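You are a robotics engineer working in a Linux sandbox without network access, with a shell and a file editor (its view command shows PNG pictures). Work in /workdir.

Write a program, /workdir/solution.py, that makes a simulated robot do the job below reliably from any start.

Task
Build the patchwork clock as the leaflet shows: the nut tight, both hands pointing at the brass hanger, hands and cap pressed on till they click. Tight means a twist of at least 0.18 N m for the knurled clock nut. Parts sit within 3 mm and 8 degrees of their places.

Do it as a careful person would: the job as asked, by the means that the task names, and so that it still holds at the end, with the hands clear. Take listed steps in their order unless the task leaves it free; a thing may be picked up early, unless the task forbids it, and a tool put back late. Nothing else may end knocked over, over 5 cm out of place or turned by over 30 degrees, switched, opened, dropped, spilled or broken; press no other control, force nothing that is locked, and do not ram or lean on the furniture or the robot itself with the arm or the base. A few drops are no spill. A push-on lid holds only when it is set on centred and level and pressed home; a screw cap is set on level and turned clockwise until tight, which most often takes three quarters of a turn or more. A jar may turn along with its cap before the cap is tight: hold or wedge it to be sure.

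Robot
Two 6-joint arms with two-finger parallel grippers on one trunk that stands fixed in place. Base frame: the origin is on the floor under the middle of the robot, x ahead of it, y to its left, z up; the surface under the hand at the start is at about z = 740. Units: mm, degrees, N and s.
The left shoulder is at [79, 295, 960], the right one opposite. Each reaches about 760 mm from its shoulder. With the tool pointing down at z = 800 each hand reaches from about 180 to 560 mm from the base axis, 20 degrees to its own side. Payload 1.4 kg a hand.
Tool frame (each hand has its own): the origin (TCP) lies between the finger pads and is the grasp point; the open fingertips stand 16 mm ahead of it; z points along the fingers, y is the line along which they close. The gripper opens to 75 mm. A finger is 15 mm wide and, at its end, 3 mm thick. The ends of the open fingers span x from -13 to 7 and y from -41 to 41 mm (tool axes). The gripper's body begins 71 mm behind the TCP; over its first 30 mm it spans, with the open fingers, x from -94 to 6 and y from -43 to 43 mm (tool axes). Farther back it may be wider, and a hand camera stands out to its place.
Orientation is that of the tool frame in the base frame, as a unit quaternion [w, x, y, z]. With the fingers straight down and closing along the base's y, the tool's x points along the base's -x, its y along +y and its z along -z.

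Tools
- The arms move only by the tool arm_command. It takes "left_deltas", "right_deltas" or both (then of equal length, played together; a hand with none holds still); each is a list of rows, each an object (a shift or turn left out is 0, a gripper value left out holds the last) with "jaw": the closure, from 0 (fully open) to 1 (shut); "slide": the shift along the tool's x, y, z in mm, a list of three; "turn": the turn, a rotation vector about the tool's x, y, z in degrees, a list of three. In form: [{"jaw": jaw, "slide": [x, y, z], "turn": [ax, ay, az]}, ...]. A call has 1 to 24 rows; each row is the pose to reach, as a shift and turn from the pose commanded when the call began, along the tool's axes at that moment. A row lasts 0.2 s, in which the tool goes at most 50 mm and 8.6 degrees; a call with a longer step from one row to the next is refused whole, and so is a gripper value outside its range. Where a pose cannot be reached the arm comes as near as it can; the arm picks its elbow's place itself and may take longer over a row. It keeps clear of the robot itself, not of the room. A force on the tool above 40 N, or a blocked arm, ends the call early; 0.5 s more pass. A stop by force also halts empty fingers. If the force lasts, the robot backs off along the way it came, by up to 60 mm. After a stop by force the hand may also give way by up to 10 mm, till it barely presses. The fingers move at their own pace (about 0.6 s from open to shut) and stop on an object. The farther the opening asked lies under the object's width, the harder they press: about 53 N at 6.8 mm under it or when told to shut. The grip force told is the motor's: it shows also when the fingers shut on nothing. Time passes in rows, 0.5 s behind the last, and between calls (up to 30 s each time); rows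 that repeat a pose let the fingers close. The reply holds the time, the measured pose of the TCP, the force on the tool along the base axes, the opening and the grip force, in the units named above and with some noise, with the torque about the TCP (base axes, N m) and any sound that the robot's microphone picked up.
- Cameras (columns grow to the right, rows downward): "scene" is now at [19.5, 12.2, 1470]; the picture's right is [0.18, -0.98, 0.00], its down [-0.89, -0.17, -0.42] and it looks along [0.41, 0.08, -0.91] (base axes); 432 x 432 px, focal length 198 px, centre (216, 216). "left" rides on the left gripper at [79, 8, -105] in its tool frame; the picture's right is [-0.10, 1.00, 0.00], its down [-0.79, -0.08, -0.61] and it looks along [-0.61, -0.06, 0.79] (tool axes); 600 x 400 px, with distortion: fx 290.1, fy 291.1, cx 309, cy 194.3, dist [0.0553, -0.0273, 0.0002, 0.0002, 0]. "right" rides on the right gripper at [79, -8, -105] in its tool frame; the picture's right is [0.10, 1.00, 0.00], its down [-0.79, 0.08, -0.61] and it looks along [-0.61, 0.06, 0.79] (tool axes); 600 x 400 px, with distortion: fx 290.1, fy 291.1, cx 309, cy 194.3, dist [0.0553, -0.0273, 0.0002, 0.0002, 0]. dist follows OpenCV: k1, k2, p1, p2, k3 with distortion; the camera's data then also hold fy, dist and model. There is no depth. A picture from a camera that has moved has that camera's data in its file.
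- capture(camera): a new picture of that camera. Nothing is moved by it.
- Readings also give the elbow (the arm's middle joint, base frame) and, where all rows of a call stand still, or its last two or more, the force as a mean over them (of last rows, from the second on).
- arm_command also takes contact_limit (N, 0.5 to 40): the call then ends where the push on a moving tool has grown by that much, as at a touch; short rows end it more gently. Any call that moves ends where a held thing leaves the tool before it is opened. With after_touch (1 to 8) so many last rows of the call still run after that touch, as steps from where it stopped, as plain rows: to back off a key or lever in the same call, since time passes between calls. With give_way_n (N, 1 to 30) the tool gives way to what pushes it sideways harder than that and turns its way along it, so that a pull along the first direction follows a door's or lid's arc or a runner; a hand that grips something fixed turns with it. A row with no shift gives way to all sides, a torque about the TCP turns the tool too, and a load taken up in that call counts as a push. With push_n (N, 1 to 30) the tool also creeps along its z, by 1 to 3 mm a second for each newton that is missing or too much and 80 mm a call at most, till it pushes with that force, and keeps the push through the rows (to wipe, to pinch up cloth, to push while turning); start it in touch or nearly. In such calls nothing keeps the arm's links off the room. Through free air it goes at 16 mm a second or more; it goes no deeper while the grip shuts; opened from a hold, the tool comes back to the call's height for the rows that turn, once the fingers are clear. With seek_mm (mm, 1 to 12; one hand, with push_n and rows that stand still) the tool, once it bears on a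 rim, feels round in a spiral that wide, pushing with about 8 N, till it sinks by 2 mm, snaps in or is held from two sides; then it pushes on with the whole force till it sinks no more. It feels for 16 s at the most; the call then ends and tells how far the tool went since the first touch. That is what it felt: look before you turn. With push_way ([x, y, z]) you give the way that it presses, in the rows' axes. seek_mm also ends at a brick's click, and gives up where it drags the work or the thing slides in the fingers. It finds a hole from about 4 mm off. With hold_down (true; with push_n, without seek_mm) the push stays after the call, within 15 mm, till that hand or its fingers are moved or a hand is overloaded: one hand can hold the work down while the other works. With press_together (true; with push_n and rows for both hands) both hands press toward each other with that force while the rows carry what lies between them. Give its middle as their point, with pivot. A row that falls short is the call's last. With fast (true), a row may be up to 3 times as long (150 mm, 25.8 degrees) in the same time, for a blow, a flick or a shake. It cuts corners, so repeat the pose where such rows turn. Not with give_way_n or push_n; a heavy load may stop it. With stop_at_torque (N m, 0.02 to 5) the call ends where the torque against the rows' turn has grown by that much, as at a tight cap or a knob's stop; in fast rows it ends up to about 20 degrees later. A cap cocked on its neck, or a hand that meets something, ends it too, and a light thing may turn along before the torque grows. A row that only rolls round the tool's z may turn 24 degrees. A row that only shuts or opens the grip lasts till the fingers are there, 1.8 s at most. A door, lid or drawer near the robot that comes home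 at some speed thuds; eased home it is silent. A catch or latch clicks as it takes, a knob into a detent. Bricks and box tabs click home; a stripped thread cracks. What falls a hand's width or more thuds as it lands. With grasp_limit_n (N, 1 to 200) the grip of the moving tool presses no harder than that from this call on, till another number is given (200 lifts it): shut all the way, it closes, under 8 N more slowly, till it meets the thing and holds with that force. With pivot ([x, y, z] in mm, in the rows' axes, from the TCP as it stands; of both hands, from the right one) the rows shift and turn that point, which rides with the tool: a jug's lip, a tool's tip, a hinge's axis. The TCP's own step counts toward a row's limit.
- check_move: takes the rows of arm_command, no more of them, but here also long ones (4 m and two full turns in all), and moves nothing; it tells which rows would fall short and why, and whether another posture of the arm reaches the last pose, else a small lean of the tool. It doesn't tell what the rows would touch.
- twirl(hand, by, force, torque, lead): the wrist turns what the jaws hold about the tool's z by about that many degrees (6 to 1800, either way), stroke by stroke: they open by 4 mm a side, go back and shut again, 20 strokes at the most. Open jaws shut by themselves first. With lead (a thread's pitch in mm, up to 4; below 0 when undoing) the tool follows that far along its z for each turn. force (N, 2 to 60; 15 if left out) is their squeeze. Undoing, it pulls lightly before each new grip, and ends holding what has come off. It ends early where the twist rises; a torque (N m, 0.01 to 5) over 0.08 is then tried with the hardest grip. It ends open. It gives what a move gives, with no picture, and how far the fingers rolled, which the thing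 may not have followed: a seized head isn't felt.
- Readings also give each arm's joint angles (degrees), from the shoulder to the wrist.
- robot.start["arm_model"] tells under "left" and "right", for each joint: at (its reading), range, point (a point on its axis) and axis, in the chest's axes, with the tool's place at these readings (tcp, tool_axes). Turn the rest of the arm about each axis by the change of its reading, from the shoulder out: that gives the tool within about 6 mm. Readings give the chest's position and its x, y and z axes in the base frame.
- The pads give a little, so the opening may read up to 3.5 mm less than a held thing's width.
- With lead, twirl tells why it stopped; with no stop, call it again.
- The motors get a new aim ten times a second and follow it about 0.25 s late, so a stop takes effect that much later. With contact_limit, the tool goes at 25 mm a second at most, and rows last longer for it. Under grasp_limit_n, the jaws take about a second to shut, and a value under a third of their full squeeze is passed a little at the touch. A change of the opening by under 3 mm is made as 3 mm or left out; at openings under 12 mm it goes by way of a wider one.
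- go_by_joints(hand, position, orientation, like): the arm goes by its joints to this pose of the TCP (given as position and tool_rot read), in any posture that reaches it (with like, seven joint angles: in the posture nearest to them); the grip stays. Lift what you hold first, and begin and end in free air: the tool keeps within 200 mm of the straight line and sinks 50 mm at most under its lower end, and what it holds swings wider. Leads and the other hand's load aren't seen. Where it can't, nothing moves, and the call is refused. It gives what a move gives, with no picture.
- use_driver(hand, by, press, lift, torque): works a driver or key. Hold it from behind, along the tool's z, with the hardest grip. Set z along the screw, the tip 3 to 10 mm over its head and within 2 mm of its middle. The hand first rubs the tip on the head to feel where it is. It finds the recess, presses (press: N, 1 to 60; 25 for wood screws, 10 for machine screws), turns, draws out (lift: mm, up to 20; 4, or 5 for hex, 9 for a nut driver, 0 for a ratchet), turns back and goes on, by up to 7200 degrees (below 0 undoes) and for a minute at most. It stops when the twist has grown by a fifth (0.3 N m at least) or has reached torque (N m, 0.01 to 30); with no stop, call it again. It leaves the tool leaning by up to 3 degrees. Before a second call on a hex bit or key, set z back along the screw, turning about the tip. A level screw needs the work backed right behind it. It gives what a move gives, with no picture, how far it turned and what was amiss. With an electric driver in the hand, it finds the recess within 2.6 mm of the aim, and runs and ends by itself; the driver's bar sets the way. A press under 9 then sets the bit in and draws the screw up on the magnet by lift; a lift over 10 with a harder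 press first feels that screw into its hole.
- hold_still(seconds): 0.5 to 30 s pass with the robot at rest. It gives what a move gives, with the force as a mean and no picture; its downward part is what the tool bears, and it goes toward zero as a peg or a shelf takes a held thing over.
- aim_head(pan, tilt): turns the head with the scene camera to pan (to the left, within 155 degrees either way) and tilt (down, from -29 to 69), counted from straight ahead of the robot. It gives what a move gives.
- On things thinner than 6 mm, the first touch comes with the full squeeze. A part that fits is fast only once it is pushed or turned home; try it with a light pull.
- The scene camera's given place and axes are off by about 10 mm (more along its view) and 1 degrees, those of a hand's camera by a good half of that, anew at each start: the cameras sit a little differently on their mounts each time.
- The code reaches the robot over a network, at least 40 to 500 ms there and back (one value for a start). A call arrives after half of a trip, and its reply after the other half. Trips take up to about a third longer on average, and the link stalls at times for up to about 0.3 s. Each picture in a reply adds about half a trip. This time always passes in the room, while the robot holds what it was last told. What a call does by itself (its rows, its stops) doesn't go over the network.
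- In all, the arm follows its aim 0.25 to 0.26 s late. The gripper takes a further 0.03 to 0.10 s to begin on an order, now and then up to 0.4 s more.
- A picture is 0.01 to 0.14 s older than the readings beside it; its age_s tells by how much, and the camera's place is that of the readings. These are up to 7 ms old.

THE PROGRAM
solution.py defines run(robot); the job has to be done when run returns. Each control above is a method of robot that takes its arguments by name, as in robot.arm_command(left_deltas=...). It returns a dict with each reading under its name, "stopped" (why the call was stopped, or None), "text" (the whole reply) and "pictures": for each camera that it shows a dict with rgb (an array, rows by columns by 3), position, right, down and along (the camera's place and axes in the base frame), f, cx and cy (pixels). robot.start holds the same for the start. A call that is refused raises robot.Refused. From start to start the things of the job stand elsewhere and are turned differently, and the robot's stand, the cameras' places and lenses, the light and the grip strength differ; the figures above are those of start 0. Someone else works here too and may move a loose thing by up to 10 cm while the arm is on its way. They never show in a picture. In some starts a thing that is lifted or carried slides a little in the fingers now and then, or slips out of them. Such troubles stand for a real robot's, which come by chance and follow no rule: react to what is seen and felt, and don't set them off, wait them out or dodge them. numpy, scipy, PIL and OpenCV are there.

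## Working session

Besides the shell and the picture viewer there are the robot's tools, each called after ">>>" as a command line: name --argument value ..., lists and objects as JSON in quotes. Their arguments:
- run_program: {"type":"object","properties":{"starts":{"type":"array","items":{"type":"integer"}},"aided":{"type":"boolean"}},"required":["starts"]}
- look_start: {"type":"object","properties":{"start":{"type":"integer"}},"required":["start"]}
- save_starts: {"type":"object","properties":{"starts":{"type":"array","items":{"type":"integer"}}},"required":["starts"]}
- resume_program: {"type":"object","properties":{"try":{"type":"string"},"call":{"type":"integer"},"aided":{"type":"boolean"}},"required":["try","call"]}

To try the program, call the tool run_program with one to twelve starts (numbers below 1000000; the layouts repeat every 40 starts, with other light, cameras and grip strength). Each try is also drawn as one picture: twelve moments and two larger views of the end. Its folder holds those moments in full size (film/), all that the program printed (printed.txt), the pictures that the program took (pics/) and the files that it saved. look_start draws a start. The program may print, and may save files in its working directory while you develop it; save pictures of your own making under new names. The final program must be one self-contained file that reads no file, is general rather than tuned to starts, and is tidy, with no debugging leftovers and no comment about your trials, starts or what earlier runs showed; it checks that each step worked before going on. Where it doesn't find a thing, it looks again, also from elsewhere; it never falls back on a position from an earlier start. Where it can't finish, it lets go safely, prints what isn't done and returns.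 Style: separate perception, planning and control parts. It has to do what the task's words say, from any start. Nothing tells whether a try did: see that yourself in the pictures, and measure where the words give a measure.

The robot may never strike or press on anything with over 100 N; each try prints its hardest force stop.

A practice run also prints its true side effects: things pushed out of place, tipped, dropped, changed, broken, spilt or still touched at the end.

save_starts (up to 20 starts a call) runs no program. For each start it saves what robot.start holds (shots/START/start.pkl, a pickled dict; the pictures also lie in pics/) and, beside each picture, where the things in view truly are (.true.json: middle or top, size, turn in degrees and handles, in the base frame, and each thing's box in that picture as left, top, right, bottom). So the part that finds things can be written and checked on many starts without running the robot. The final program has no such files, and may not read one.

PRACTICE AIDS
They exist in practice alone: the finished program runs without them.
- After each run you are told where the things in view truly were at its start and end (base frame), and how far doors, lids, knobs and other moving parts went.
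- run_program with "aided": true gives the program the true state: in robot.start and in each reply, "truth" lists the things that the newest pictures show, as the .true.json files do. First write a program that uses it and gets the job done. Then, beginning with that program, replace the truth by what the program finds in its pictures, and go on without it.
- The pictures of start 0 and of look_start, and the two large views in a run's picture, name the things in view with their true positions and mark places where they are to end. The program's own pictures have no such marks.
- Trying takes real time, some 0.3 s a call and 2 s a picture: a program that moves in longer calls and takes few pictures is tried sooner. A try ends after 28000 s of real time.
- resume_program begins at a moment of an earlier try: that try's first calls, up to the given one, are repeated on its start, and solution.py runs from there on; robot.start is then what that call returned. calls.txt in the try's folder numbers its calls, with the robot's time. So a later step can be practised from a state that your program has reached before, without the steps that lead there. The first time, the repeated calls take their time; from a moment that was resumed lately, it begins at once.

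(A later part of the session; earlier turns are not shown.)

```bash
cd /workdir && cat src/e_control.py
```

```text
# ======================================================================== control


class Trouble(Exception):
    """A step did not go as planned."""


class Stopped(Trouble):
    """The robot ended a move early."""


class Moved(Trouble):
    """A loose part is not where it was seen."""


class Arm:
    """One arm, driven joint by joint so that friction and springiness can be made up for."""

    FRICTION = np.array([0.4, 0.33, 0.33, 0.65, 0.7, 0.62])     # degrees by which an unloaded joint trails its command
    LINK_MASSES = np.array([1.0, 1.0, 1.2])                     # kg: upper arm, forearm and hand
    STIFFNESS = np.array([80.0, 80, 80, 10, 10, 10])            # N m per radian
    LEAST_STEP = np.array([0.55, 0.7, 0.8, 0.65, 0.6, 0.6])     # the least by which each is sure to break loose
    YIELD = 0.2                                                 # mm for each N that the readings sink beyond the fingers
    PLAY = 0.12                                                 # degrees lost between a motor and its link
    BASE, SHOULDER, PITCH = TRIMMERS = [0, 1, 3]                # the joints that make the fine moves

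    def __init__(self, robot, side):
        self.robot, self.side, self.kin = robot, side, Kinematics(side)
        self.sounds = ""
        self.note(robot.start)
        picture = robot.start["pictures"][side]
        axes = nearest_rotation(np.column_stack([picture["right"], picture["down"], picture["along"]]))
        self.mount = self.kin.as_read(self.reading).inverse() @ Pose(picture["position"], axes)
        self.white = table_colour(picture["rgb"])
        self.command = self.reading.copy()
        self.in_step = False                                    # whether self.command is known to be the robot's
        self.way = np.zeros(6)                                  # the way each joint was last driven
        self.bias = np.zeros(6)                                 # command less reading where a joint is slack
        self.lag = np.zeros(6)                                  # how much more than its friction it trails in a move
        self.step_lag = np.full(6, -0.05)                       # and in a short step

    def note(self, reply):
        """Takes the readings of a reply; the joint angles are refined by the finer reading of the tool's pose."""
        side, kin = self.side, self.kin
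        q = kin.joints_from_reading(reply[side + "_joint angles"])
        error = kin.as_read(q).step_to(Pose(reply[side + "_position"], from_quaternion(reply[side + "_tool_rot"])))
        weight = np.repeat([10.0, 20.0], 3)
        rows = np.vstack([kin.jacobian(q) * weight[:, None], 25 * np.eye(6)])
        self.reading = q + np.linalg.lstsq(rows, np.r_[error * weight, np.zeros(6)], rcond=None)[0]
        self.opening = float(np.clip(reply[side + "_grip_width"], 0, FULL_OPENING))
        self.force = np.array(reply.get(side + "_mean force", reply[side + "_wrist_force"]))
        self.torque = np.array(reply[side + "_ft_torque"])
        self.sounds += reply.get("text", "")

    @property
    def q(self):
        return self.reading + self.kin.offsets

    @property
    def tool(self):
        return self.kin.forward(self.q)

    @property
    def slack(self):
        """The command under which no joint pushes either way."""
        return self.reading + self.bias

    @property
    def twist_felt(self):
        """The clockwise twist (N m) beyond the last joint's friction: the lesser of two ways to reckon it."""
        spring = np.radians(self.command - self.slack)[5] * self.STIFFNESS[5]
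        return min(spring, self.torque[2]) - np.radians(self.FRICTION[5]) * self.STIFFNESS[5]

    @property
    def heard_click(self):
        return "snap" in self.sounds or "click" in self.sounds

    def friction(self, q=None):
        """Degrees by which each joint trails its command; the shoulder and the elbow the more, the more they bear."""
        tool, points, axes = self.kin.chain(self.q if q is None else q)
        middles = (points[[1, 2, 4]] + [points[2], points[3], tool.p]) / 2
        moments = [self.LINK_MASSES[j - 1:] @ np.cross(axes[j], middles[j - 1:] - points[j])[:, 2] for j in (1, 2)]
        return self.FRICTION + np.r_[0, 0.0012 * np.abs(moments), 0, 0, 0]

    def look(self):
        reply = self.robot.capture(camera=self.side)
        self.sounds += reply["text"]
        return View(reply["pictures"][self.side], self.reading, self.tool, self.mount, self.opening, self.white)

    @staticmethod
    def row(change):
        return {"slide": change.p.tolist(), "turn": to_rotvec(change.R).tolist()}

    def rows_through(self, commands):
        """The commands, with as many between them as keep each row within the robot's limits."""
        kin, rows = self.kin, [self.command]
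        for command in np.clip(commands, kin.low - [0, 0, 6, 1, 1, 1], kin.high + 1):
            for count in itertools.count(int((abs(command - rows[-1]) / [8, 8, 8, 6, 6, 8]).max()) + 1):
                between = np.linspace(rows[-1], command, count + 1)
                poses = [kin.forward(q) for q in between]
                steps = np.array([a.step_to(b) for a, b in zip(poses, poses[1:])]).reshape(-1, 2, 3)
                if (np.linalg.norm(steps, axis=2) < [43, 7.7]).all():
                    break
            rows += list(between[1:])
        return rows[1:]

    def send(self, commands, jaw=None, **options):
        """Plays joint commands as rows of tool poses."""
        while len(commands):
            commands, origin = self.rows_through(commands), self.kin.as_read(self.command).inverse()
            rows, commands = commands[:24], commands[24:]
            deltas = [self.row(origin @ self.kin.as_read(row)) for row in rows]
            if jaw is not None:
                deltas[0]["jaw"] = float(jaw)
            try:
                reply = self.robot.arm_command(**{self.side + "_deltas": deltas}, **options)
            except self.robot.Refused as refusal:
                raise Trouble(f"a move of the {self.side} arm was refused: {refusal}")
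            self.note(reply)
            self.command = rows[-1]
            if reply["stopped"]:
                self.command, self.way, self.in_step = self.slack, np.zeros(6), False
                raise Stopped(f"the {self.side} arm stopped: {reply['stopped']}")
            if "out of reach" in reply["text"]:
                self.get_in_step()
            if "leant on" in reply["text"]:
                raise Trouble(f"the {self.side} arm has touched something")

    def can_reach(self, tools, opening):
        """Asks the robot whether its body leaves the way clear to these poses, coming from farther out."""
        origin = self.kin.as_read(self.command).inverse()
        way = [Pose([340, tools[0].p[1], 900], tools[0].R), *tools]
        rows = [self.row(origin @ self.kin.as_read(self.kin.inverse(tool) - self.kin.offsets)) for tool in way]
        rows[0]["jaw"] = 1 - opening / FULL_OPENING
        return "robot's body" not in self.robot.check_move(**{self.side + "_deltas": rows})["text"]

    def get_in_step(self):
        """Gives the arm an absolute command for where it stands, so that its command is known again."""
        self.command, self.way = np.clip(self.slack, self.kin.low + 1, self.kin.high - 1), np.zeros(6)
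        pose = self.kin.as_read(self.command)
        try:
            self.note(self.robot.go_by_joints(hand=self.side, position=pose.p.tolist(), orientation=to_quaternion(pose.R),
                                              like=self.kin.reading_from_joints(self.command)))
            self.in_step = True
        except self.robot.Refused:
            self.in_step = False

    def lead(self, path):
        """Commands, a row for each joint waypoint, that lead each joint by its friction and the wrist by a row."""
        at, commands = self.reading, []
        first = command = np.clip(self.command, self.slack - self.friction(), self.slack + self.friction())
        for q in path:
            goal = q - self.kin.offsets
            moves = abs(goal - at) > 0.08
            self.way = np.where(moves, np.sign(goal - at), self.way)
            at = np.where(moves, goal, at)
            command = np.where(moves, goal + self.bias + self.way * (self.friction(q) + self.lag), command)
            commands.append(command)
        commands = np.array([first] + commands)
        commands[:-1, 3:] = commands[1:, 3:]
        return list(commands)

    def learn(self, lag, error, gain):
        """Shares the error of each driven joint out between its bias and its lag."""
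        self.bias[:] = np.clip(self.bias + gain / 2 * error, -0.5, 0.5)
        lag[:] = np.clip(lag + gain / 2 * self.way * error, -0.35, 0.35)

    def follow(self, path, rest=3, jaw=None, learning=True):
        before, commands = self.reading, self.lead(path)
        self.send(commands + commands[-1:] * rest, jaw)
        if rest >= 3 and learning:
            error = np.clip(self.command - self.slack - self.way * (self.friction() + self.lag), -0.4, 0.4)
            self.learn(self.lag, error * ((self.reading - before) * self.way > 0.5), 0.3)

    def line(self, goal, step=5.0, free=True):
        """Takes the tool straight to a pose, by so many millimetres a row; free: whether it is sure to touch nothing."""
        start = self.tool
        change = start.step_to(goal)
        turns = self.kin.nearest(goal, FINGERTIP) - self.q
        count = int(max(np.linalg.norm(change[:3]), 4 * abs(turns[:5]).max(), abs(turns[5])) / step) + 1
        self.follow([self.kin.nearest(start.nudged(change * share), FINGERTIP)
                     for share in np.linspace(0, 1, count + 1)[1:]], learning=free)

    def relax(self):
        self.send([self.slack] * 2)
        self.way = np.zeros(6)

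    def rise(self, height, rest=3):
        """Lets go of any push and goes straight up, gently at first."""
        start = self.tool
        heights = [h for h in (1, 2.5, 5, 8) if h < height] + list(np.arange(12, height, 7)) + [height]
        path = [self.kin.nearest(start.raised(h), FINGERTIP) for h in heights]
        self.relax()
        self.follow(path, rest)

    def step(self, turns, ways):
        """Turns joints a little, each arriving the given way, if need be after backing off. The rest stay slack."""
        slack, goal, friction = self.slack, self.reading + turns, self.friction()
        run_up = np.maximum(self.LEAST_STEP - turns * ways, 0)
        backs = (run_up > 0) & (ways != 0)
        backs[self.SHOULDER] &= ways[self.SHOULDER] > 0
        away = slack - backs * ways * (np.maximum(run_up, self.LEAST_STEP) + friction + self.lag)
        there = slack + turns + ways * (friction + self.step_lag)
        self.send([away] * (2 if backs.any() else 1) + [there] * 4 + [slack + turns])
        self.way = ways
        self.learn(self.step_lag, np.clip(goal - self.reading, -0.3, 0.3) * abs(ways), 0.4)

    def trims(self, point, place):
        """The turns of the trimming joints that take a point on the tool to a place, and the shift by each degree."""
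        here, turns = self.tool(point), np.zeros(6)
        rates = self.kin.jacobian(self.q, here)[:3]
        turns[self.TRIMMERS] = np.linalg.solve(rates[:, self.TRIMMERS], place - here)
        return turns, rates

    def misses(self, point, place):
        """For each joint, its share in how far a point on the tool would miss a place if the shoulder lowered it."""
        turns, rates = self.trims(point, place)
        lowering = rates[:, self.SHOULDER] / rates[2, self.SHOULDER]
        return abs(turns) * np.linalg.norm(rates - np.outer(lowering, rates[2]), axis=0)

    def poise(self, point, place, gaps, tolerance, retreat=UP):
        """Hovers so that the shoulder alone will land a point of the tool on a place.

        gaps: the least and the greatest height over it; retreat: the way in which there is room to back off.
        """
        learnt = self.bias.copy(), self.step_lag.copy()
        for leeway in [0] * 5 + [0.3, 0.3, 0.6, 1, 1.5, 1.5]:
            turns, rates = self.trims(point, place)
            drop = -rates[2, self.SHOULDER]
            gap, ways = turns[self.SHOULDER] * drop, np.zeros(6)
            if gaps[0] - leeway <= gap <= gaps[1] + leeway:
                ways = np.where(np.asarray(retreat) @ rates > 0, -1.0, 1.0)
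                ways *= self.misses(point, place) > tolerance + leeway
                if not ways.any():
                    return
            else:
                turns[self.SHOULDER] -= np.mean(gaps) / drop
                ways[self.SHOULDER] = np.sign(turns[self.SHOULDER])
            self.step(turns * abs(ways), ways)
        self.bias, self.step_lag = learnt
        raise Trouble(f"something is in the way of the {self.side} hand")

    def sink(self, point, height):
        """Lowers a point on the tool to a height, or against what stops it, by the shoulder alone."""
        here, start = self.tool(point), self.slack
        self.way = np.eye(6)[self.SHOULDER]
        start += self.way * (self.friction() + self.lag)
        goal = start + self.way * (height - here[2]) / self.kin.jacobian(self.q, here)[2, self.SHOULDER]
        self.send(list(np.linspace(start, goal, int(abs(height - here[2]) / 3) + 2)) + [goal] * 2)

    def wind_up(self, point, force, torque=(0, 0, 0), q=None):
        """By how much each joint's command must lead for a point on the tool to push (N) and twist (N m) so hard."""
        q = self.q if q is None else q
        J = self.kin.jacobian(q, self.kin.forward(q)(point))
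        return np.degrees((np.degrees(J[:3].T @ force) / 1000 + J[3:].T @ torque) / self.STIFFNESS)

    def ease_to(self, goal, rows=3):
        self.send(list(np.linspace(self.command, goal, rows + 1)[1:]) + [goal] * 2)

    def drag(self, point, shift, pull):
        """Slides a point of the tool over what it rests on, pressing lightly, against a friction of so many N."""
        turns, _ = self.trims(point, self.tool(point) + shift)
        self.way = np.sign(turns)
        self.way[self.SHOULDER] = -1 if turns[self.SHOULDER] < -0.15 else 1
        turns[[self.BASE, self.PITCH]] += self.PLAY * self.way[[self.BASE, self.PITCH]]
        resting = self.slack + self.wind_up(point, -2.0 * UP)
        eased = resting - self.friction() * np.eye(6)[self.SHOULDER]
        goal = (resting + turns + self.wind_up(point, pull * unit(shift))
                + self.way * (self.friction() + self.lag))
        self.send([eased] + list(np.linspace(eased, goal, 4)) + [goal] * 2)

    def wiggle(self, point, push):
        """Presses a point of the tool down and sways it round, so that what has caught in a mouth slides in."""
        self.way = np.eye(6)[self.SHOULDER]
        pressing = self.slack + self.wind_up(point, -push * UP) + self.way * self.friction()
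        sways = np.array([self.wind_up(point, 2.0 * rot_z(angle)[:, 0]) for angle in range(0, 480, 60)])
        driven = [self.BASE, self.PITCH]
        sways[:, driven] *= 1 + self.FRICTION[driven] / abs(sways[:, driven]).max(0)
        self.send([(self.command + pressing) / 2, pressing, *(pressing + sways), pressing, pressing])

    def press(self, point, force, torque=(0, 0, 0), rows=3):
        spring = self.wind_up(point, force, torque)
        self.way = np.sign(spring) * (abs(spring) > 0.3)
        self.ease_to(self.slack + spring + np.clip(spring, -0.5, 0.5) * [0, 1, 1, 0, 0, 0], rows)

    def let_up(self, point):
        """Takes a hard push off gradually."""
        self.press(point, -3 * UP, rows=6)

    def push_along(self, path, point, push, **options):
        """Follows joint waypoints while a point on the tool pushes down with so many N."""
        commands = [command + self.wind_up(point, -push * UP, q=q)
                    for command, q in zip(self.lead(path), [self.q] + path)]
        self.send(commands + commands[-1:] * 2, **options)

    def wipe(self, point, shift, push):
        """Presses a point of the tool down and draws it along a straight line."""
        self.press(point, -push * UP)
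        self.push_along([self.kin.nearest(self.tool.shifted(shift * share), point) for share in np.linspace(0, 1, 19)[1:]],
                        point, push)

    def twist(self, point, angle, push=0.0, end=None, **options):
        """Turns the tool about the upright through a point on it, which pushes down; end: the pose to arrive in."""
        end = end or self.tool.swung(point, angle)
        self.push_along([self.kin.nearest(end.swung(point, -left), point)
                         for left in np.linspace(angle, 0, int(abs(angle) / 7) + 2)[1:]], point, push, **options)

    def open(self, opening):
        self.send([self.command] * 2, 1 - min(opening, FULL_OPENING) / FULL_OPENING)

    def squeeze(self, force):
        self.send([self.command] * 4, 1, grasp_limit_n=force)
```

```bash
cd /workdir && sed -n 1,410p src/f_task.py
```

```text
# ======================================================================== the job


class Hold:
    """A part in the fingers: its pose on the tool, and how surely its height there is known."""

    def __init__(self, arm, part, grip, pose, height_spread):
        self.arm, self.part, self.kind, self.grip = arm, part, part.kind, grip
        self.pose = self.expected = pose
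        self.height_spread, self.width, self.agreement = height_spread, arm.opening, 0.0

    @property
    def is_empty(self):
        return self.arm.opening < 0.55 * self.width

    @property
    def where(self):
        return self.arm.tool @ self.pose

    def tool_for(self, pose):
        return pose @ self.pose.inverse()

    def correct_height(self, error):
        """Takes a height found by touch. The camera can only have erred along its line of sight."""
        sight = self.pose.p - self.arm.mount.p
        self.pose = self.expected = self.pose.shifted(sight * error / (self.arm.tool.R[2] @ sight))
        self.height_spread = 0.25

    def fit(self, view, behind, start, spread, reaches):
        start = view.tool @ start
        closing, up = view.tool.R[:, 1], start.R[:, 2]
        axes = nearest_rotation(np.column_stack([np.cross(closing, up), closing, up]))
        return fit_part(view, self.kind, start, spread, behind, reaches, axes)

    def measure(self, view, behind=()):
        """Refits the part in the fingers, allowing for its having slid; behind: solids that may hide some of it."""
        spin = 0.1 if self.kind.is_round else 4
        fits = [self.fit(view, behind, self.expected @ level_pose([0, 0, 0], yaw),
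                         [1.5, 0.6, self.height_spread, 0.7, 1.5, spin], (4, 3, 2))
                for yaw in ((0, -9, 9) if self.kind.is_hand else [0])]
        fit = max(fits, key=lambda f: f.points * f.agreement * (1.2 if f is fits[0] else 1))
        if fit.agreement < max(0.8 * self.agreement, 0.5):
            starts = [Pose([x, 0, z]) @ self.pose for x in (-5, 0, 5) for z in (0, 5)]
            slid = max((self.fit(view, behind, start, [4, 0.6, 3, 2, 8, 2 * spin], (9, 5, 3, 2)) for start in starts),
                       key=lambda f: f.agreement)
            if slid.agreement > fit.agreement + 0.1:
                fit, self.expected, self.height_spread = slid, view.tool.inverse() @ slid.pose, 1.5
        if fit.agreement < 0.35:
            raise Trouble(f"the {self.kind.name} does not show in the fingers")
        self.pose, self.agreement = view.tool.inverse() @ fit.pose, max(fit.agreement, 0.9 * self.agreement)


class Builder:
    """Builds the clock step by step, checking each step in the hand cameras' pictures."""

    NUT_PRESS = 14.0                    # N; pressed down so hard, the plate does not turn along with the nut
    NUT_TWIST = 0.3                     # N m, well over what counts as tight
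    GRIPPED_PUSH = 28                   # N; about here a part slides in the fingers
    HAND_SKEW = 8.0                     # degrees by which a hand may miss the hanger
    TURNS = 9                           # the most that are spent on one part
    LANDINGS = 4                        # how often a part is brought down on its seat before it is gripped anew

    def __init__(self, robot):
        self.arms = [Arm(robot, side) for side in ("left", "right")]
        self.scene = Scene()
        self.hold = None
        self.haven = None               # where the held part can be put back
        self.last_seen = None           # where to begin looking for a part that has gone missing
        self.in_doubt = False           # whether the hands must be freed and the plate looked over before going on

    # ---------------------------------------------------------------- moving about

    def travel(self, arm, tool, opening=None):
        load = [filled(self.hold.pose(s), 3) for s in self.hold.kind.solids] if self.hold else []
        if not arm.in_step:
            arm.get_in_step()
        path = air_path(self.scene, arm, tool, load)
        arm.follow(path, jaw=None if opening is None else 1 - opening / FULL_OPENING)
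        if np.linalg.norm(arm.tool.p - arm.kin.forward(path[-1]).p) > 17:
            arm.get_in_step()
            raise Trouble(f"something is in the way of the {arm.side} arm")

    def park(self, arm):
        home = arm.kin.mirroring(PARKED)
        if np.linalg.norm(arm.tool.p - home.p) > 25:
            self.travel(arm, home, FULL_OPENING)

    def use(self, arm):
        for other in self.arms:
            if other is not arm:
                self.park(other)
                other.in_step = False       # a stop of one arm resets the other's command too

    # ---------------------------------------------------------------- finding things

    def look_from(self, arm, tools):
        """Pictures from those of the poses that the arm gets to."""
        views = []
        for tool in tools:
            try:
                self.use(arm)
                self.travel(arm, tool, FULL_OPENING)
                views.append(arm.look())
            except Trouble as trouble:
                print(f"{trouble}; doing without that picture")
        return views

    def sweep(self, arm, shift=0.0):
        """Pictures of this arm's half of the table, from its lookouts or from a little inboard and below them."""
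        return self.look_from(arm, [arm.kin.mirroring(q).shifted([0, arm.kin.sign * shift, -shift]) for q in LOOKOUTS])

    def take_stock(self):
        """Looks over the table, calibrates both arms on the plate and lists the parts."""
        scene, views = self.scene, {}
        self.withdraw()
        for arm in self.arms:
            views[arm] = self.sweep(arm)
            if not views[arm]:
                raise Trouble(f"the {arm.side} arm can't look over the table")
            arm.white = np.median([table_colour(view.raw) for view in views[arm]], axis=0)
            arm.mount = fit_fingers(sorted(views[arm], key=lambda view: view.tool.R[2, 2])[:4], arm.mount)
            views[arm] = [View(v.picture, v.reading, v.tool, arm.mount, v.opening, arm.white) for v in views[arm]]
        for _ in range(3):
            if self.calibrate(views):
                break
            views = {arm: self.sweep(arm, 35) for arm in self.arms}
        else:
            raise Trouble("the plate is nowhere to be seen")
        views = [view for arm in self.arms for view in views[arm]]
        scene.tape, scene.spread = find_tape(views), scene.plate(cylinder(PLATE_RADIUS, 0, 0, 12))
        self.list_parts(views, KINDS)

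    def calibrate(self, views):
        """Finds the plate in each arm's pictures and adds more of it; tells whether these agree on the arms' errors.

        The arm that looks first also looks last, so that it shows if the plate is moved in between.
        """
        scene, shots, sightings = self.scene, [], []
        found = [find_plate(view, [450, 0], 320) for arm in self.arms for view in views[arm]]
        if not any(found):
            return False
        scene.plate = max(filter(None, found), key=lambda fit: fit.points).pose
        for arm in self.arms[::-1]:
            poses = view_poses(scene, arm, scene.level_plate.p, (260, 330, 400, 470), 25)
            shots += [(arm, tool) for tool in varied(poses, 6, lambda tool, q: q * [2, 1, 1, 1, 1.5, 0.5])]
        for arm, tool in shots + shots[2:3]:
            views[arm] += self.look_from(arm, [tool])
        for arm, view in ((arm, view) for arm in self.arms for view in views[arm]):
            fit = find_plate(view, scene.plate.p, 130)
            if fit and fit.agreement > 0.6 and fit.visible > 0.5:
                fit.pose = nearest_hour(fit.pose, scene.plate.yaw)
                sightings.append((arm, view, fit))
        models, plate, agreeing = calibrate(self.arms, sightings)
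        if (len(agreeing) < len(sightings) - 1 or any((abs(kin.offsets) > 7 * kin.OFFSET_SPREADS).any() for kin in models)
                or any(sum(arm is seen_by for seen_by, _, _ in agreeing) < 4 for arm in self.arms)
                or any(view is views[self.arms[-1]][-1] for _, view, _ in set(sightings) - set(agreeing))):
            return False
        hanger = sum(hanger_votes(view, fit.pose) for _, view, fit in agreeing).argmax()
        scene.plate = plate @ Pose(R=PETAL_SEATS[hanger].R)
        for arm, kin in zip(self.arms, models):
            arm.kin = kin
            for view in views[arm]:
                view.place(kin.forward(view.reading + kin.offsets), arm.mount)
        return True

    def list_parts(self, views, kinds):
        """Adds the surest sightings of these kinds to the loose parts; doubtful ones get a closer look first."""
        scene, doubts = self.scene, dict.fromkeys(kinds, 0)

        def behind(kind):
            return scene.plate_solids() + scene.decoys(kind)

        def is_new(seen):
            return scene.missing(seen.kind) and all(flat_distance(seen.pose.p, part.pose.p) > 20 for part in scene.loose)

        for sighting in filter(is_new, gather_sightings(views, kinds, scene.level_plate, behind)):
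            kind, candidates = sighting.kind, [sighting]
            if not sighting.is_sure and doubts[kind] < 3:
                doubts[kind] += 1
                closer = self.look_around(sighting.pose.p)
                candidates = gather_sightings(views + closer, [kind], scene.level_plate, behind)
            for seen in filter(is_new, candidates):
                if seen.is_sure:
                    scene.loose.append(Part(kind, seen.pose))
                    scene.spread = np.vstack([scene.spread, seen.pose.p])

    def look_around(self, target, count=3):
        """Pictures of a place from several sides."""
        for arm in sorted(self.arms, key=lambda arm: flat_distance(arm.kin.base, target)):
            for distances in ((270, 340, 430), (400, 460, 520)):
                poses = view_poses(self.scene, arm, target, distances, 30)
                if len(poses) > 3:
                    return self.look_from(arm, varied(poses, count, lambda tool, q: unit(tool(arm.mount.p) - target)))
        return []

    def inspect(self, kind, place):
        """Looks closely around a place for missing parts of a kind, however they lie."""
        scene, views = self.scene, self.look_around(place)
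        for pose in find_strays(views, kind, scene.alike(kind), scene.plate)[:scene.missing(kind)]:
            pose = right_side_up(views, kind, pose, UP if self.last_seen is None else self.last_seen.R[:, 2])
            if pose.tilt < 20 and pose(kind.middle)[2] < TABLE_HEIGHT + kind.height / 2 + 3.5:
                pose = level_pose([*pose.p[:2], TABLE_HEIGHT], pose.yaw)
            seats = [seat for seat in scene.free_seats(kind) if np.linalg.norm(scene.plate(seat.p) - pose.p) < 7
                     and self.shows_seated(self.plate_sightings(views), kind, seat)]
            if seats:
                scene.built.append((kind, seats[0]))
            else:
                scene.loose.append(Part(kind, pose))
        self.list_parts(views, [kind])

    def search(self, kind):
        """Finds the missing parts of a kind: where something was last lost, on the plate, or anywhere else."""
        scene = self.scene
        for place in (self.last_seen, scene.level_plate):
            if scene.missing(kind) and place is not None:
                self.inspect(kind, np.array([*place.p[:2], TABLE_HEIGHT + 15]))
        self.last_seen, views = None, []
        for shift, arm in itertools.product((35, 0), self.arms):
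            if scene.missing(kind):
                fresh = self.sweep(arm, shift)
                views += fresh
                self.list_parts(views, [kind])
                for pose in find_strays(fresh, kind, scene.alike(kind), scene.plate)[:3]:
                    if scene.missing(kind):
                        self.inspect(kind, pose.p)
        if scene.missing(kind):
            self.uncover(kind)
        if not any(part.kind is kind for part in scene.loose) and scene.free_seats(kind):
            raise Trouble(f"the {kind.name} is nowhere to be seen")

    def uncover(self, kind):
        """Slides the plate off its place, and looks there for a part that may have lain under it."""
        scene = self.scene
        suspect = Part(kind, level_pose([*scene.plate.p[:2], TABLE_HEIGHT], 0))
        scene.loose.append(suspect)
        try:
            for _ in range(8):
                if not self.make_room():
                    break
        finally:
            scene.loose.remove(suspect)
        self.inspect(kind, suspect.pose.p)

    def review_plate(self):
        """Finds the plate anew and strikes off the parts that no longer sit on it."""
        scene = self.scene
        for _ in range(2):
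            views = self.look_around(scene.level_plate.p)
            plate = plate_in_views(views, scene.plate, scene.built)
            if plate is None:
                continue
            before, scene.plate = scene.plate, plate
            if flat_distance(before.p, scene.plate.p) < 30:
                sightings = self.plate_sightings(views)
                for kind, seat in scene.doubtful():
                    if sightings and not self.shows_seated(sightings, kind, seat) and kind not in scene.fast:
                        scene.built.remove((kind, seat))
                        scene.skews.pop(kind, None)
                return
        raise Trouble("the plate is nowhere to be seen")

    def plate_sightings(self, views):
        """The pictures that show the plate, each with the plate's pose as seen in it."""
        scene = self.scene
        fits = [refit_plate(view, scene.level_plate, scene.built) for view in views]
        return [(view, fit.pose) for view, fit in zip(views, fits) if fit.agreement > 0.5]

    def shows_seated(self, sightings, kind, seat):
        """Whether a sighting shows a part on its seat; for a petal, half of them must. Notes how well a hand points."""
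        scene, skews = self.scene, []
        slack = 0 if kind.is_petal or kind in scene.fast else (FREE_DROPS[kind] - seat.p[2]) / 2
        for view, plate in sightings:
            pose = plate @ seat.raised(slack)
            seen = seated_pose(view, kind, pose, scene.screens(plate, kind, pose, view.camera.p))
            if seen is not None:
                skews.append(wrap(seen.yaw - pose.yaw))
        if skews and kind.is_hand:
            scene.skews[kind] = float(np.median(skews))
        return len(skews) >= max(kind.is_petal * len(sightings) / 2, 1)

    def check_seat(self, arm, kind, seat):
        """Makes sure, from above a part that the arm has just left, that it sits in its place."""
        view = arm.look()
        self.sight_plate(view)
        if not self.shows_seated([(view, self.scene.plate)], kind, seat) and kind not in self.scene.fast:
            raise Trouble(f"the {kind.name} does not seem to sit in its place")

    def sight_part(self, arm, part):
        """Finds a part from the pose in which the arm hovers over it."""
        view, known = arm.look(), part.pose
        self.last_seen = known
        if part.on_table:
            fits = find_parts(view, part.kind, TABLE_HEIGHT, lambda p: flat_distance(p, known.p) < 130,
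                              self.scene.decoys(part.kind))
            fits = [fit for fit in fits if all(flat_distance(fit.pose.p, other.pose.p) > 20
                                               for other in self.scene.loose if other is not part)]
        else:
            fits = [fit_part(view, part.kind, known, [6, 6, 2, 5, 5, 6], (), (10, 6, 3, 2))]
            fits = [fit for fit in fits if fit.agreement > 0.35]
        if not fits:
            self.scene.loose.remove(part)
            raise Moved(f"the {part.kind.name} is no longer there")
        pose = min(fits, key=lambda fit: flat_distance(fit.pose.p, known.p)).pose
        if not part.on_table:
            part.pose, change = pose, known.step_to(pose)
            if np.linalg.norm(change[:3]) > 8 or np.linalg.norm(change[3:]) > 10:
                raise Moved(f"the {part.kind.name} has moved")
            return pose
        part.pose = level_pose([*pose.p[:2], TABLE_HEIGHT], known.yaw if part.kind.is_round else pose.yaw)
        if shows_slot(view, part.kind, part.kind.overturned(pose)) > 0.5:
            part.pose = part.kind.overturned(part.pose)
            raise Moved(f"the {part.kind.name} lies upside down")
        if flat_distance(pose.p, known.p) > 15 or abs(wrap(part.pose.yaw - known.yaw)) > 8:
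            raise Moved(f"the {part.kind.name} has moved")
        return Pose(pose.p, part.pose.R)

    def sight_plate(self, view, near=False):
        """Refits the plate as this arm sees it now."""
        scene = self.scene
        others = self.hold.kind.at(view.tool @ self.hold.pose) if self.hold else []
        fits = []
        if near:
            fits.append(fit_plate(view, scene.plate, [2, 2, 1.5, 0.3, 0.3, 0.5], scene.built, others, (5, 3, 2)))
        if not fits or fits[0].agreement < 0.7:
            fits.append(refit_plate(view, scene.level_plate, scene.built, others))
        fit = max(fits, key=lambda fit: fit.agreement)
        if fit.agreement < 0.5 or fit.points < 40:
            raise Trouble("the plate is not where it was")
        scene.plate = fit.pose

    def observe(self, near=True):
        """One picture for both the held part and the plate."""
        hold, view = self.hold, self.hold.arm.look()
        self.sight_plate(view, near)
        hold.measure(view, self.scene.screens(self.scene.plate, hold.kind, hold.where, view.camera.p))

    # ---------------------------------------------------------------- taking up and setting down

    def straddle(self, arm, kind, pose, grip):
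        """Lands the open fingertips on the table, centred on a small part, and gives that part's pose."""
        for _ in range(3):
            goal = (pose @ grip.tool).raised(-grip.tips)(FINGERTIP)
            arm.poise(FINGERTIP, goal, (1.0, 5.0), 0.7)
            arm.sink(FINGERTIP, goal[2] - 4)
            view = arm.look()
            table = arm.tool(np.vstack(finger_points(PAD_OUTLINE, arm.opening)))[:, 2].min()
            start = Pose(view.on_plane(view.project(pose.p), table)[0], pose.R)
            fit = fit_part(view, kind, start, [2, 2, 0.1, 0.3, 0.3, 0.1], (), (5, 3, 2))
            pose = fit.pose if fit.agreement > 0.45 else start
            miss = arm.tool.inverse()((pose @ grip.tool).raised(-grip.tips)(FINGERTIP))
            if abs(miss[0]) < 1.2:
                break
        return pose

    def pick(self, part, stance):
        arm, grip, kind = stance.arm, stance.grip, part.kind
        part.pose = stance.pose             # a round part counts as turned the way it is gripped
        self.use(arm)
        self.travel(arm, stance.hover, grip.opening)
        pose = self.sight_part(arm, part)
        tool = pose @ grip.tool
        away = UP - tool.R[:, 1] * tool.R[2, 1]
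        rise = np.vstack(kind.at(pose))[:, 2].max() + 6 - tool(PAD_OUTLINE)[:, 2].min()
        arm.line(tool.shifted(away * max(rise, kind.height + 4)), 7)
        spread = [3, 3, kind.depth_spread, 0.3, 0.3, 0.1 if kind.is_round else 3]
        fit = fit_part(arm.look(), kind, pose, spread, self.scene.decoys(kind), (8, 4, 2))
        if fit.visible > 0.5:
            if fit.agreement < (0.45 if part.on_table else 0.25):
                raise Moved(f"the {kind.name} has moved")
            pose = fit.pose
        tool = pose @ grip.tool
        arm.line(tool.shifted(6 * away), 3)
        self.scene.loose.remove(part)
        by_touch = part.on_table and not kind.is_petal
        if by_touch:
            pose = self.straddle(arm, kind, pose, grip)
        elif grip.exact:
            arm.poise(FINGERTIP, tool(FINGERTIP), (-1.0, 1.0), 1.0)
        else:
            arm.poise(FINGERTIP, tool(FINGERTIP), (-1.2, 2.2), 1.5)
        arm.squeeze(20 if kind.is_petal or kind is MEDALLION else 200)
        if not grip.span - (5 if grip.exact else 22) < arm.opening < grip.span + (2 if grip.exact else 12):
            raise Trouble(f"the fingers missed the {kind.name}")
        held = arm.tool.inverse() @ pose
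        held.p[1] = grip.tool.inverse().p[1]
        self.hold = Hold(arm, part, grip, held, 0.25 if by_touch else 1.0)
        if fit.visible > 0.8 and part.on_table and not by_touch:
            self.hold.measure(arm.look(), self.scene.decoys(kind))
            self.hold.expected = self.hold.pose
        arm.rise(24, 1)

    def release(self, gap=8.0):
        hold, self.hold = self.hold, None
        self.last_seen = hold.where
        hold.arm.relax()
        hold.arm.open(hold.width + gap)
        hold.arm.rise(HOVER)

    def set_down(self, pose, blindly=False):
        """Puts the held part on the table. Unless it was seen to sit well in the fingers, it must be found anew."""
        hold, arm = self.hold, self.hold.arm
        self.travel(arm, hold.tool_for(pose.raised(24)))
        if not blindly:
            hold.measure(arm.look())
        arm.line(hold.tool_for(pose.raised(5 if blindly else 3)))
        arm.sink(hold.pose.p, pose.p[2] - 5)
        if not blindly:
            self.scene.loose.append(Part(hold.kind, level_pose([*hold.where.p[:2], TABLE_HEIGHT], hold.where.yaw)))
```

```bash
cd /workdir && sed -n 410,830p src/f_task.py
```

```text
            self.scene.loose.append(Part(hold.kind, level_pose([*hold.where.p[:2], TABLE_HEIGHT], hold.where.yaw)))
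        self.release(12)

    def pull_in(self, part):
        """Draws a part that lies too far out to be gripped toward an arm. It has to be found anew after that."""
        pull, planned = plan_pull(self.scene, self.arms, part), part.pose
        if pull is None:
            self.last_seen = part.pose
            self.scene.loose.remove(part)
            raise Trouble(f"the {part.kind.name} is out of reach")
        arm, tool, shift = pull
        self.use(arm)
        self.travel(arm, tool.shifted(0.5 * shift + 35 * UP), 0)
        tool = tool.shifted(self.sight_part(arm, part).p - planned.p)
        self.scene.loose.remove(part)
        self.last_seen = part.pose.shifted(shift)
        arm.line(tool.raised(16))
        arm.sink(FINGERTIP, tool(FINGERTIP)[2] - 2)
        arm.wipe(FINGERTIP, shift, 4.0)
        arm.rise(HOVER)

    # ---------------------------------------------------------------- fitting parts

    def feel_for(self, search, point, mouth, depth, strokes):
        """Slides a point of the held part to and fro on a rim; tells whether it sank into the mouth beside it.

        mouth: where on the plate that seems to be; depth: how far the part can sink there.
        """
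        hold, arm, scene = self.hold, self.hold.arm, self.scene
        push, corrections = (5.5, (0, 1.5)) if hold.kind.is_petal else (7.5, (-1, 1))

        def offset():
            return scene.plate.inverse()(hold.where(point)) - mouth

        search.start = None
        for count in range(strokes + 1):
            if count:
                handy = scene.plate.R.T @ np.cross(UP, hold.where(point) - arm.kin.base)
                shift = search.next_stroke(offset(), unit(handy))
                arm.drag(hold.pose(point), scene.plate.R[:, :2] @ shift, search.pull)
            arm.wiggle(hold.pose(point), push)
            if offset()[2] + arm.YIELD * push < -0.7 * depth - 0.5:
                return True
            if hold.kind.is_petal:
                self.observe()
            else:
                self.sight_plate(arm.look(), near=True)
            if not -0.5 * depth < offset()[2] < 4:
                return offset()[2] < 0
            if not count:
                hold.correct_height(np.clip(-offset()[2], *corrections))
        return False

    def fit_petal(self, seat, stance):
        """Lands the held petal a little to the side of its neighbours, and feels for its rib from there."""
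        hold, arm, scene = self.hold, self.hold.arm, self.scene
        held_seat = scene.level_plate.inverse() @ stance.pose
        slot = np.array([-6.8 if held_seat.tilt > 1 else 3.7, 0, 0])
        depth = RIB_HEIGHT - held_seat(slot)[2]
        mouth, search = held_seat.raised(depth), Search(0.4, 2.0)
        neighbours = [other for _, other in scene.built if flat_distance(other.p, seat.p) < 30]
        aim = target = mouth.shifted(sum((seat.p - other.p) / 20 + 2.5 * seat.R[:, 0] for other in neighbours))
        self.travel(arm, hold.tool_for((scene.plate @ aim).raised(18)))
        for _ in range(self.LANDINGS):
            self.observe(near=False)
            arm.line(hold.tool_for(scene.plate @ aim.raised(2.5)), 4, free=False)
            arm.sink(hold.pose(slot), scene.plate(mouth(slot))[2] - 4)
            if self.feel_for(search, slot, mouth(slot), depth, 5):
                break
            miss = scene.plate.inverse()(hold.where(slot)) - target(slot)
            if miss[2] > 4:
                aim = aim.shifted(-0.6 * miss * [1, 1, 0])
            else:
                aim, target = (pose.shifted((mouth.p - target.p) / 2) for pose in (aim, target))
            arm.rise(14)
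        else:
            raise Trouble(f"the {hold.kind.name} does not go onto its rib")
        self.release(6)
        scene.built.append((hold.kind, seat))
        self.check_seat(arm, hold.kind, seat)

    def aim_at_shaft(self, stance):
        """Brings the held part to just over the tip of the shaft."""
        hold, arm, scene = self.hold, self.hold.arm, self.scene
        turn = scene.level_plate.R.T @ stance.pose.R
        self.travel(arm, hold.tool_for(scene.plate @ Pose(UP * (SHAFT_HEIGHT + 17), turn)))
        self.observe(near=False)
        for height in (9, 3):
            arm.line(hold.tool_for(scene.plate @ Pose(UP * (SHAFT_HEIGHT + height), turn)), 3, free=height > 5)
            self.observe()

    def thread_on(self):
        """Takes the held part down over each step of the shaft that its hole fits; tells whether it got to the end."""
        kind = self.hold.kind
        clearances = {top: kind.hole - radius for radius, top in SHAFT_STEPS if radius < kind.hole}
        for _ in range(len(clearances) + 2):
            rest = self.lower(centring=self.height_held() > min(clearances) - 1)
            level = min([*clearances, FREE_DROPS[kind]], key=lambda level: abs(level - rest))
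            if level not in clearances:
                self.sight_plate(self.hold.arm.look())
                aside = flat_distance(self.hold.where.p, self.scene.plate(UP * rest))
                return self.height_held() < level + 3 and aside < 3.5
            if not self.feel_for(Search(max(clearances[level], 0.35), 1.8), np.zeros(3), UP * level, 3.0, 10):
                break
        return False

    def lower(self, centring):
        """Takes the held part down along the shaft until it rests on something; gives its height over the plate."""
        hold, plate = self.hold, self.scene.plate
        while True:
            here = plate.inverse()(hold.where.p)
            shift = -6 * UP - centring * here * [1, 1, 0]
            hold.arm.line(hold.arm.tool.shifted(plate.R @ shift), 1.6, free=False)
            if self.height_held() > here[2] - 1.5:
                return self.height_held()

    def fit_on_shaft(self, seat, stance):
        hold, arm, scene, kind = self.hold, self.hold.arm, self.scene, self.hold.kind
        arm.sounds = ""
        for _ in range(self.LANDINGS):
            self.aim_at_shaft(stance)
            if self.thread_on() or arm.heard_click:
                break
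            arm.rise(SHAFT_HEIGHT + 12 - self.height_held())
        else:
            raise Trouble(f"the {kind.name} does not go down the shaft")
        for _ in range(3 * kind.is_hand):
            skew = wrap(hold.where.yaw - scene.plate.yaw)
            if abs(skew) < 2 or arm.heard_click:
                break
            arm.twist(hold.pose.p, -skew, 2)
            self.sight_plate(arm.look(), near=True)
        if kind is NUT:
            arm.twist(hold.pose.p, -40, 8)
        elif kind is not MEDALLION and self.push_till_click(arm, hold.pose.p, self.GRIPPED_PUSH):
            scene.fast.add(kind)
        self.release()
        scene.built.append((kind, seat))
        self.check_seat(arm, kind, seat)

    @staticmethod
    def push_till_click(arm, point, most):
        """Presses a point of the tool down harder and harder, up to so many N; tells whether something clicked."""
        try:
            for force in range(8, most + 1, 5):
                if not arm.heard_click:
                    arm.press(point, -force * UP)
            arm.let_up(point)
        except Stopped:
            arm.get_in_step()
        return arm.heard_click

    def press_on(self, kind):
        """Presses a part that sits on the shaft home with both fingertips."""
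        scene = self.scene
        stance = plan_press(scene, self.arms, kind)
        if stance is None:
            raise Trouble(f"the {kind.name} is out of reach")
        arm, start = stance.arm, scene.level_plate.inverse() @ stance.tool
        tips = stance.tool.inverse()(stance.pose(UP * kind.height))
        self.use(arm)
        self.travel(arm, (scene.plate @ start).raised(HOVER), stance.grip.span)
        self.sight_plate(arm.look())
        for height in (22, 8):
            arm.line((scene.plate @ start).raised(height), 3)
            self.sight_plate(arm.look(), near=True)
            arm.poise(tips, scene.plate(start(tips)), (height - 3, height + 3), 0.8)
        arm.sink(tips, scene.plate(start(tips))[2] - 2)
        arm.sounds = ""
        clicked = self.push_till_click(arm, tips, HARDEST_PUSH)
        arm.rise(HOVER)
        if not clicked:
            raise Trouble(f"the {kind.name} does not click")
        scene.fast.add(kind)
        arm.open(32)
        self.check_seat(arm, kind, SEATS[kind][0])

    def reach_down(self, stance, opening):
        """Takes the open fingers down to a stance at the shaft."""
        arm, scene = stance.arm, self.scene
        on_plate = scene.level_plate.inverse() @ stance.tool
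        self.use(arm)
        self.travel(arm, (scene.plate @ on_plate).raised(HOVER + 8), opening)
        self.sight_plate(arm.look())
        arm.line((scene.plate @ on_plate).raised(2), 4)

    def grip_on_shaft(self, stance, force):
        """Centres the open fingers on the shaft and shuts them; gives the gripped thing's middle on the tool."""
        arm, scene = stance.arm, self.scene
        self.sight_plate(arm.look(), near=True)
        place = scene.plate(UP * (stance.pose.p[2] - FACE_HEIGHT))
        arm.poise(stance.grip.tool.inverse().p, place, (-1.2, 1.0), 2.0)
        arm.squeeze(force)
        if abs(arm.opening - stance.grip.span + 1.2) > 3:
            raise Trouble("the fingers missed their hold at the shaft")
        return arm.tool.inverse()(place) * [1, 0, 1]

    @staticmethod
    def let_go(arm, opening, height=HOVER):
        arm.relax()
        arm.open(opening)
        arm.rise(height)

    def set_hand(self, kind):
        """Turns a hand that sits loosely on the shaft until it points at the hanger."""
        scene, seat = self.scene, SEATS[kind][0]
        found = seat_stances(scene, self.arms, kind, seat @ level_pose(UP, scene.skews[kind]))
        if not found:
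            raise Trouble(f"the {kind.name} is out of reach")
        arm = found[0].arm
        self.reach_down(found[0], 32)
        middle = self.grip_on_shaft(found[0], 200)
        arm.twist(middle, -scene.skews[kind], 2)
        self.let_go(arm, 32)
        self.check_seat(arm, kind, seat)

    def snug_up(self, arm, middle):
        """Turns the gripped nut on by a few degrees at a time; tells whether it resists as a tight one does."""
        arm.press(middle, -self.NUT_PRESS * UP)
        for _ in range(5):
            if arm.kin.margin(arm.q) < 8:
                break
            arm.twist(middle, -7, self.NUT_PRESS)
            if arm.twist_felt > self.NUT_TWIST:
                return arm.opening > 2 * NUT.radius - 4.5
        return False

    def tighten(self):
        """Turns the nut stroke by stroke, pressing the plate onto the table, until it is tight."""
        scene = self.scene
        stance, stroke = plan_strokes(scene, self.arms)
        if stance is None:
            raise Trouble("the nut is out of reach")
        arm, start = stance.arm, stance.tool
        self.reach_down(stance, 40)
        for _ in range(3000 // stroke):
            middle = self.grip_on_shaft(stance, 200)
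            arm.press(middle, -self.NUT_PRESS * UP)
            try:
                arm.twist(middle, -stroke, self.NUT_PRESS, stop_at_torque=0.2)
            except Stopped:
                arm.get_in_step()
                if self.snug_up(arm, middle):
                    break
            arm.relax()
            arm.open(40)
            start = start.shifted(scene.plate(UP * NUT_GRIP_HEIGHT) - start(middle))
            arm.twist(middle, (bearing(start.R[:, 1]) - bearing(arm.tool.R[:, 1]) + 60) % 360 - 60, end=start)
        else:
            raise Trouble("the nut does not go tight")
        scene.fast.add(NUT)
        self.let_go(arm, 40)

    def slide_plate(self, place):
        """Takes the plate by its middle and slides it over the table."""
        scene = self.scene
        stance = plan_slide(scene, self.arms, place)
        if stance is None:
            raise Trouble("the plate is out of reach")
        arm, span = stance.arm, stance.grip.span
        self.reach_down(stance, min(span + 26, FULL_OPENING))
        self.grip_on_shaft(stance, 30)
        held, shift = arm.tool.inverse() @ scene.plate, (place - scene.plate.p) * [1, 1, 0]
        arm.line(arm.tool.shifted(shift + 5 * unit(shift)), 4, free=False)
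        scene.plate = arm.tool @ held
        self.let_go(arm, span + 18, HOVER + 8)
        self.review_plate()

    def height_held(self):
        return (self.scene.plate.inverse() @ self.hold.where).p[2]

    def plan(self, kind, seats):
        """The best next carry that the robot's own body is not in the way of; None if there is none."""
        scene = self.scene
        while True:
            plan = plan_carry(scene, self.arms, [part for part in scene.loose if part.kind is kind], seats)
            if plan is None:
                return None
            self.use(plan.start.arm)
            blocked = [s for s in (plan.start, plan.end) if s.cramp
                       and not s.arm.can_reach([s.hover, s.tool.raised(18), s.tool.shifted([-4, 0, -3])], s.grip.opening)]
            if not blocked:
                return plan
            scene.blocked += blocked

    def carry(self, kind):
        """Takes a part of this kind to its seat, or to a place from which that can be done."""
        if self.scene.missing(kind):
            self.search(kind)
            if not self.scene.free_seats(kind):
                return
        plan = self.plan(kind, self.scene.free_seats(kind))
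        if plan:
            self.carry_out(plan)
        else:
            self.pull_in(next(part for part in self.scene.loose if part.kind is kind))

    def carry_out(self, plan):
        self.haven = plan.start.pose if plan.seat else plan.end.pose
        self.scene.setbacks.append(plan.start)
        self.pick(plan.part, plan.start)
        self.scene.setbacks[-1] = plan.end
        if plan.seat is None:
            self.set_down(plan.end.pose, blindly=not plan.part.on_table or plan.end.pose.tilt > 1)
        elif plan.part.kind.is_petal:
            self.fit_petal(plan.seat, plan.end)
        else:
            self.fit_on_shaft(plan.seat, plan.end)
        self.scene.setbacks.pop()

    def make_room(self):
        """Does one thing toward a better place for the plate, if it needs one; tells whether it did."""
        scene = self.scene
        place, in_the_way = plan_shift(scene, self.arms)
        if place is None:
            return False
        for part in in_the_way:
            plan = plan_righting(scene, part, pick_stances(scene, self.arms, part), [place])
            if plan:
                self.carry_out(plan)
                return True
        self.slide_plate(place)
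        return True

    def free_hands(self):
        """Backs both hands out of whatever they were doing; a part still held goes back onto the table."""
        for arm in self.arms:
            if not arm.in_step:
                arm.get_in_step()
            hold = self.hold if self.hold and self.hold.arm is arm else None
            if hold and not hold.is_empty:
                arm.rise(max(FACE_HEIGHT + SHAFT_HEIGHT + 8 - hold.where.p[2], 10) if not hold.kind.is_petal else 15)
                self.set_down(self.haven, blindly=True)
            elif hold:
                self.last_seen, self.hold = hold.where, None
            if arm.tool(FINGERTIP)[2] < FACE_HEIGHT + SHAFT_HEIGHT + 10:
                if arm.opening < FULL_OPENING - 5:
                    arm.open(arm.opening + 6)
                arm.rise(HOVER)

    def work_on(self, kind, turn):
        """Does the next thing toward finishing a step. A hand can't be turned once it has clicked home."""
        scene = self.scene
        if scene.unfinished()[:1] != [kind]:
            return
        if scene.free_seats(kind):
            if not self.make_room():
                self.carry(kind)
        elif kind is NUT:
            self.tighten()
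        elif abs(scene.skews.get(kind, 0)) > min(3.5 + 0.5 * turn, self.HAND_SKEW - 1):
            self.set_hand(kind)
        else:
            self.press_on(kind)
        self.in_doubt = kind.is_petal and MEDALLION in scene.unfinished()[:1]

    def attempt(self, step, *arguments):
        """Tries a step, after sorting things out if the one before went wrong."""
        try:
            if self.in_doubt:
                self.free_hands()
                self.review_plate()
                self.in_doubt = False
            step(*arguments)
        except Trouble as trouble:
            print(f"{trouble}; trying again")
            self.in_doubt = self.in_doubt or not isinstance(trouble, Moved)

    def build(self):
        """Finds the parts that have not shown yet, then works on the first unfinished step until all are done."""
        scene, turns = self.scene, dict.fromkeys(KINDS, 0)
        for kind in filter(scene.missing, KINDS):
            self.attempt(self.search, kind)
        while scene.unfinished():
            kind = scene.unfinished()[0]
            turns[kind] += 1
            if turns[kind] > self.TURNS * kind.count:
                raise Trouble(f"there is no headway with the {kind.name}")
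            self.attempt(self.work_on, kind, turns[kind])

    def report(self):
        left = [f"fitting the {kind.name}" for kind in self.scene.unfinished()]
        left += [f"pointing the {kind.name}" for kind, skew in self.scene.skews.items() if abs(skew) > self.HAND_SKEW]
        return "not done: " + ", ".join(left) if left else "the clock is built"

    def withdraw(self):
        """Leaves both hands empty and clear of the work."""
        for _ in range(3):
            try:
                self.free_hands()
                for arm in self.arms:
                    self.park(arm)
                return
            except Trouble as trouble:
                print(trouble)


def run(robot):
    builder = Builder(robot)
    try:
        builder.take_stock()
        builder.build()
    except Trouble as trouble:
        print(f"stopping: {trouble}")
    builder.withdraw()
    print(builder.report())
```

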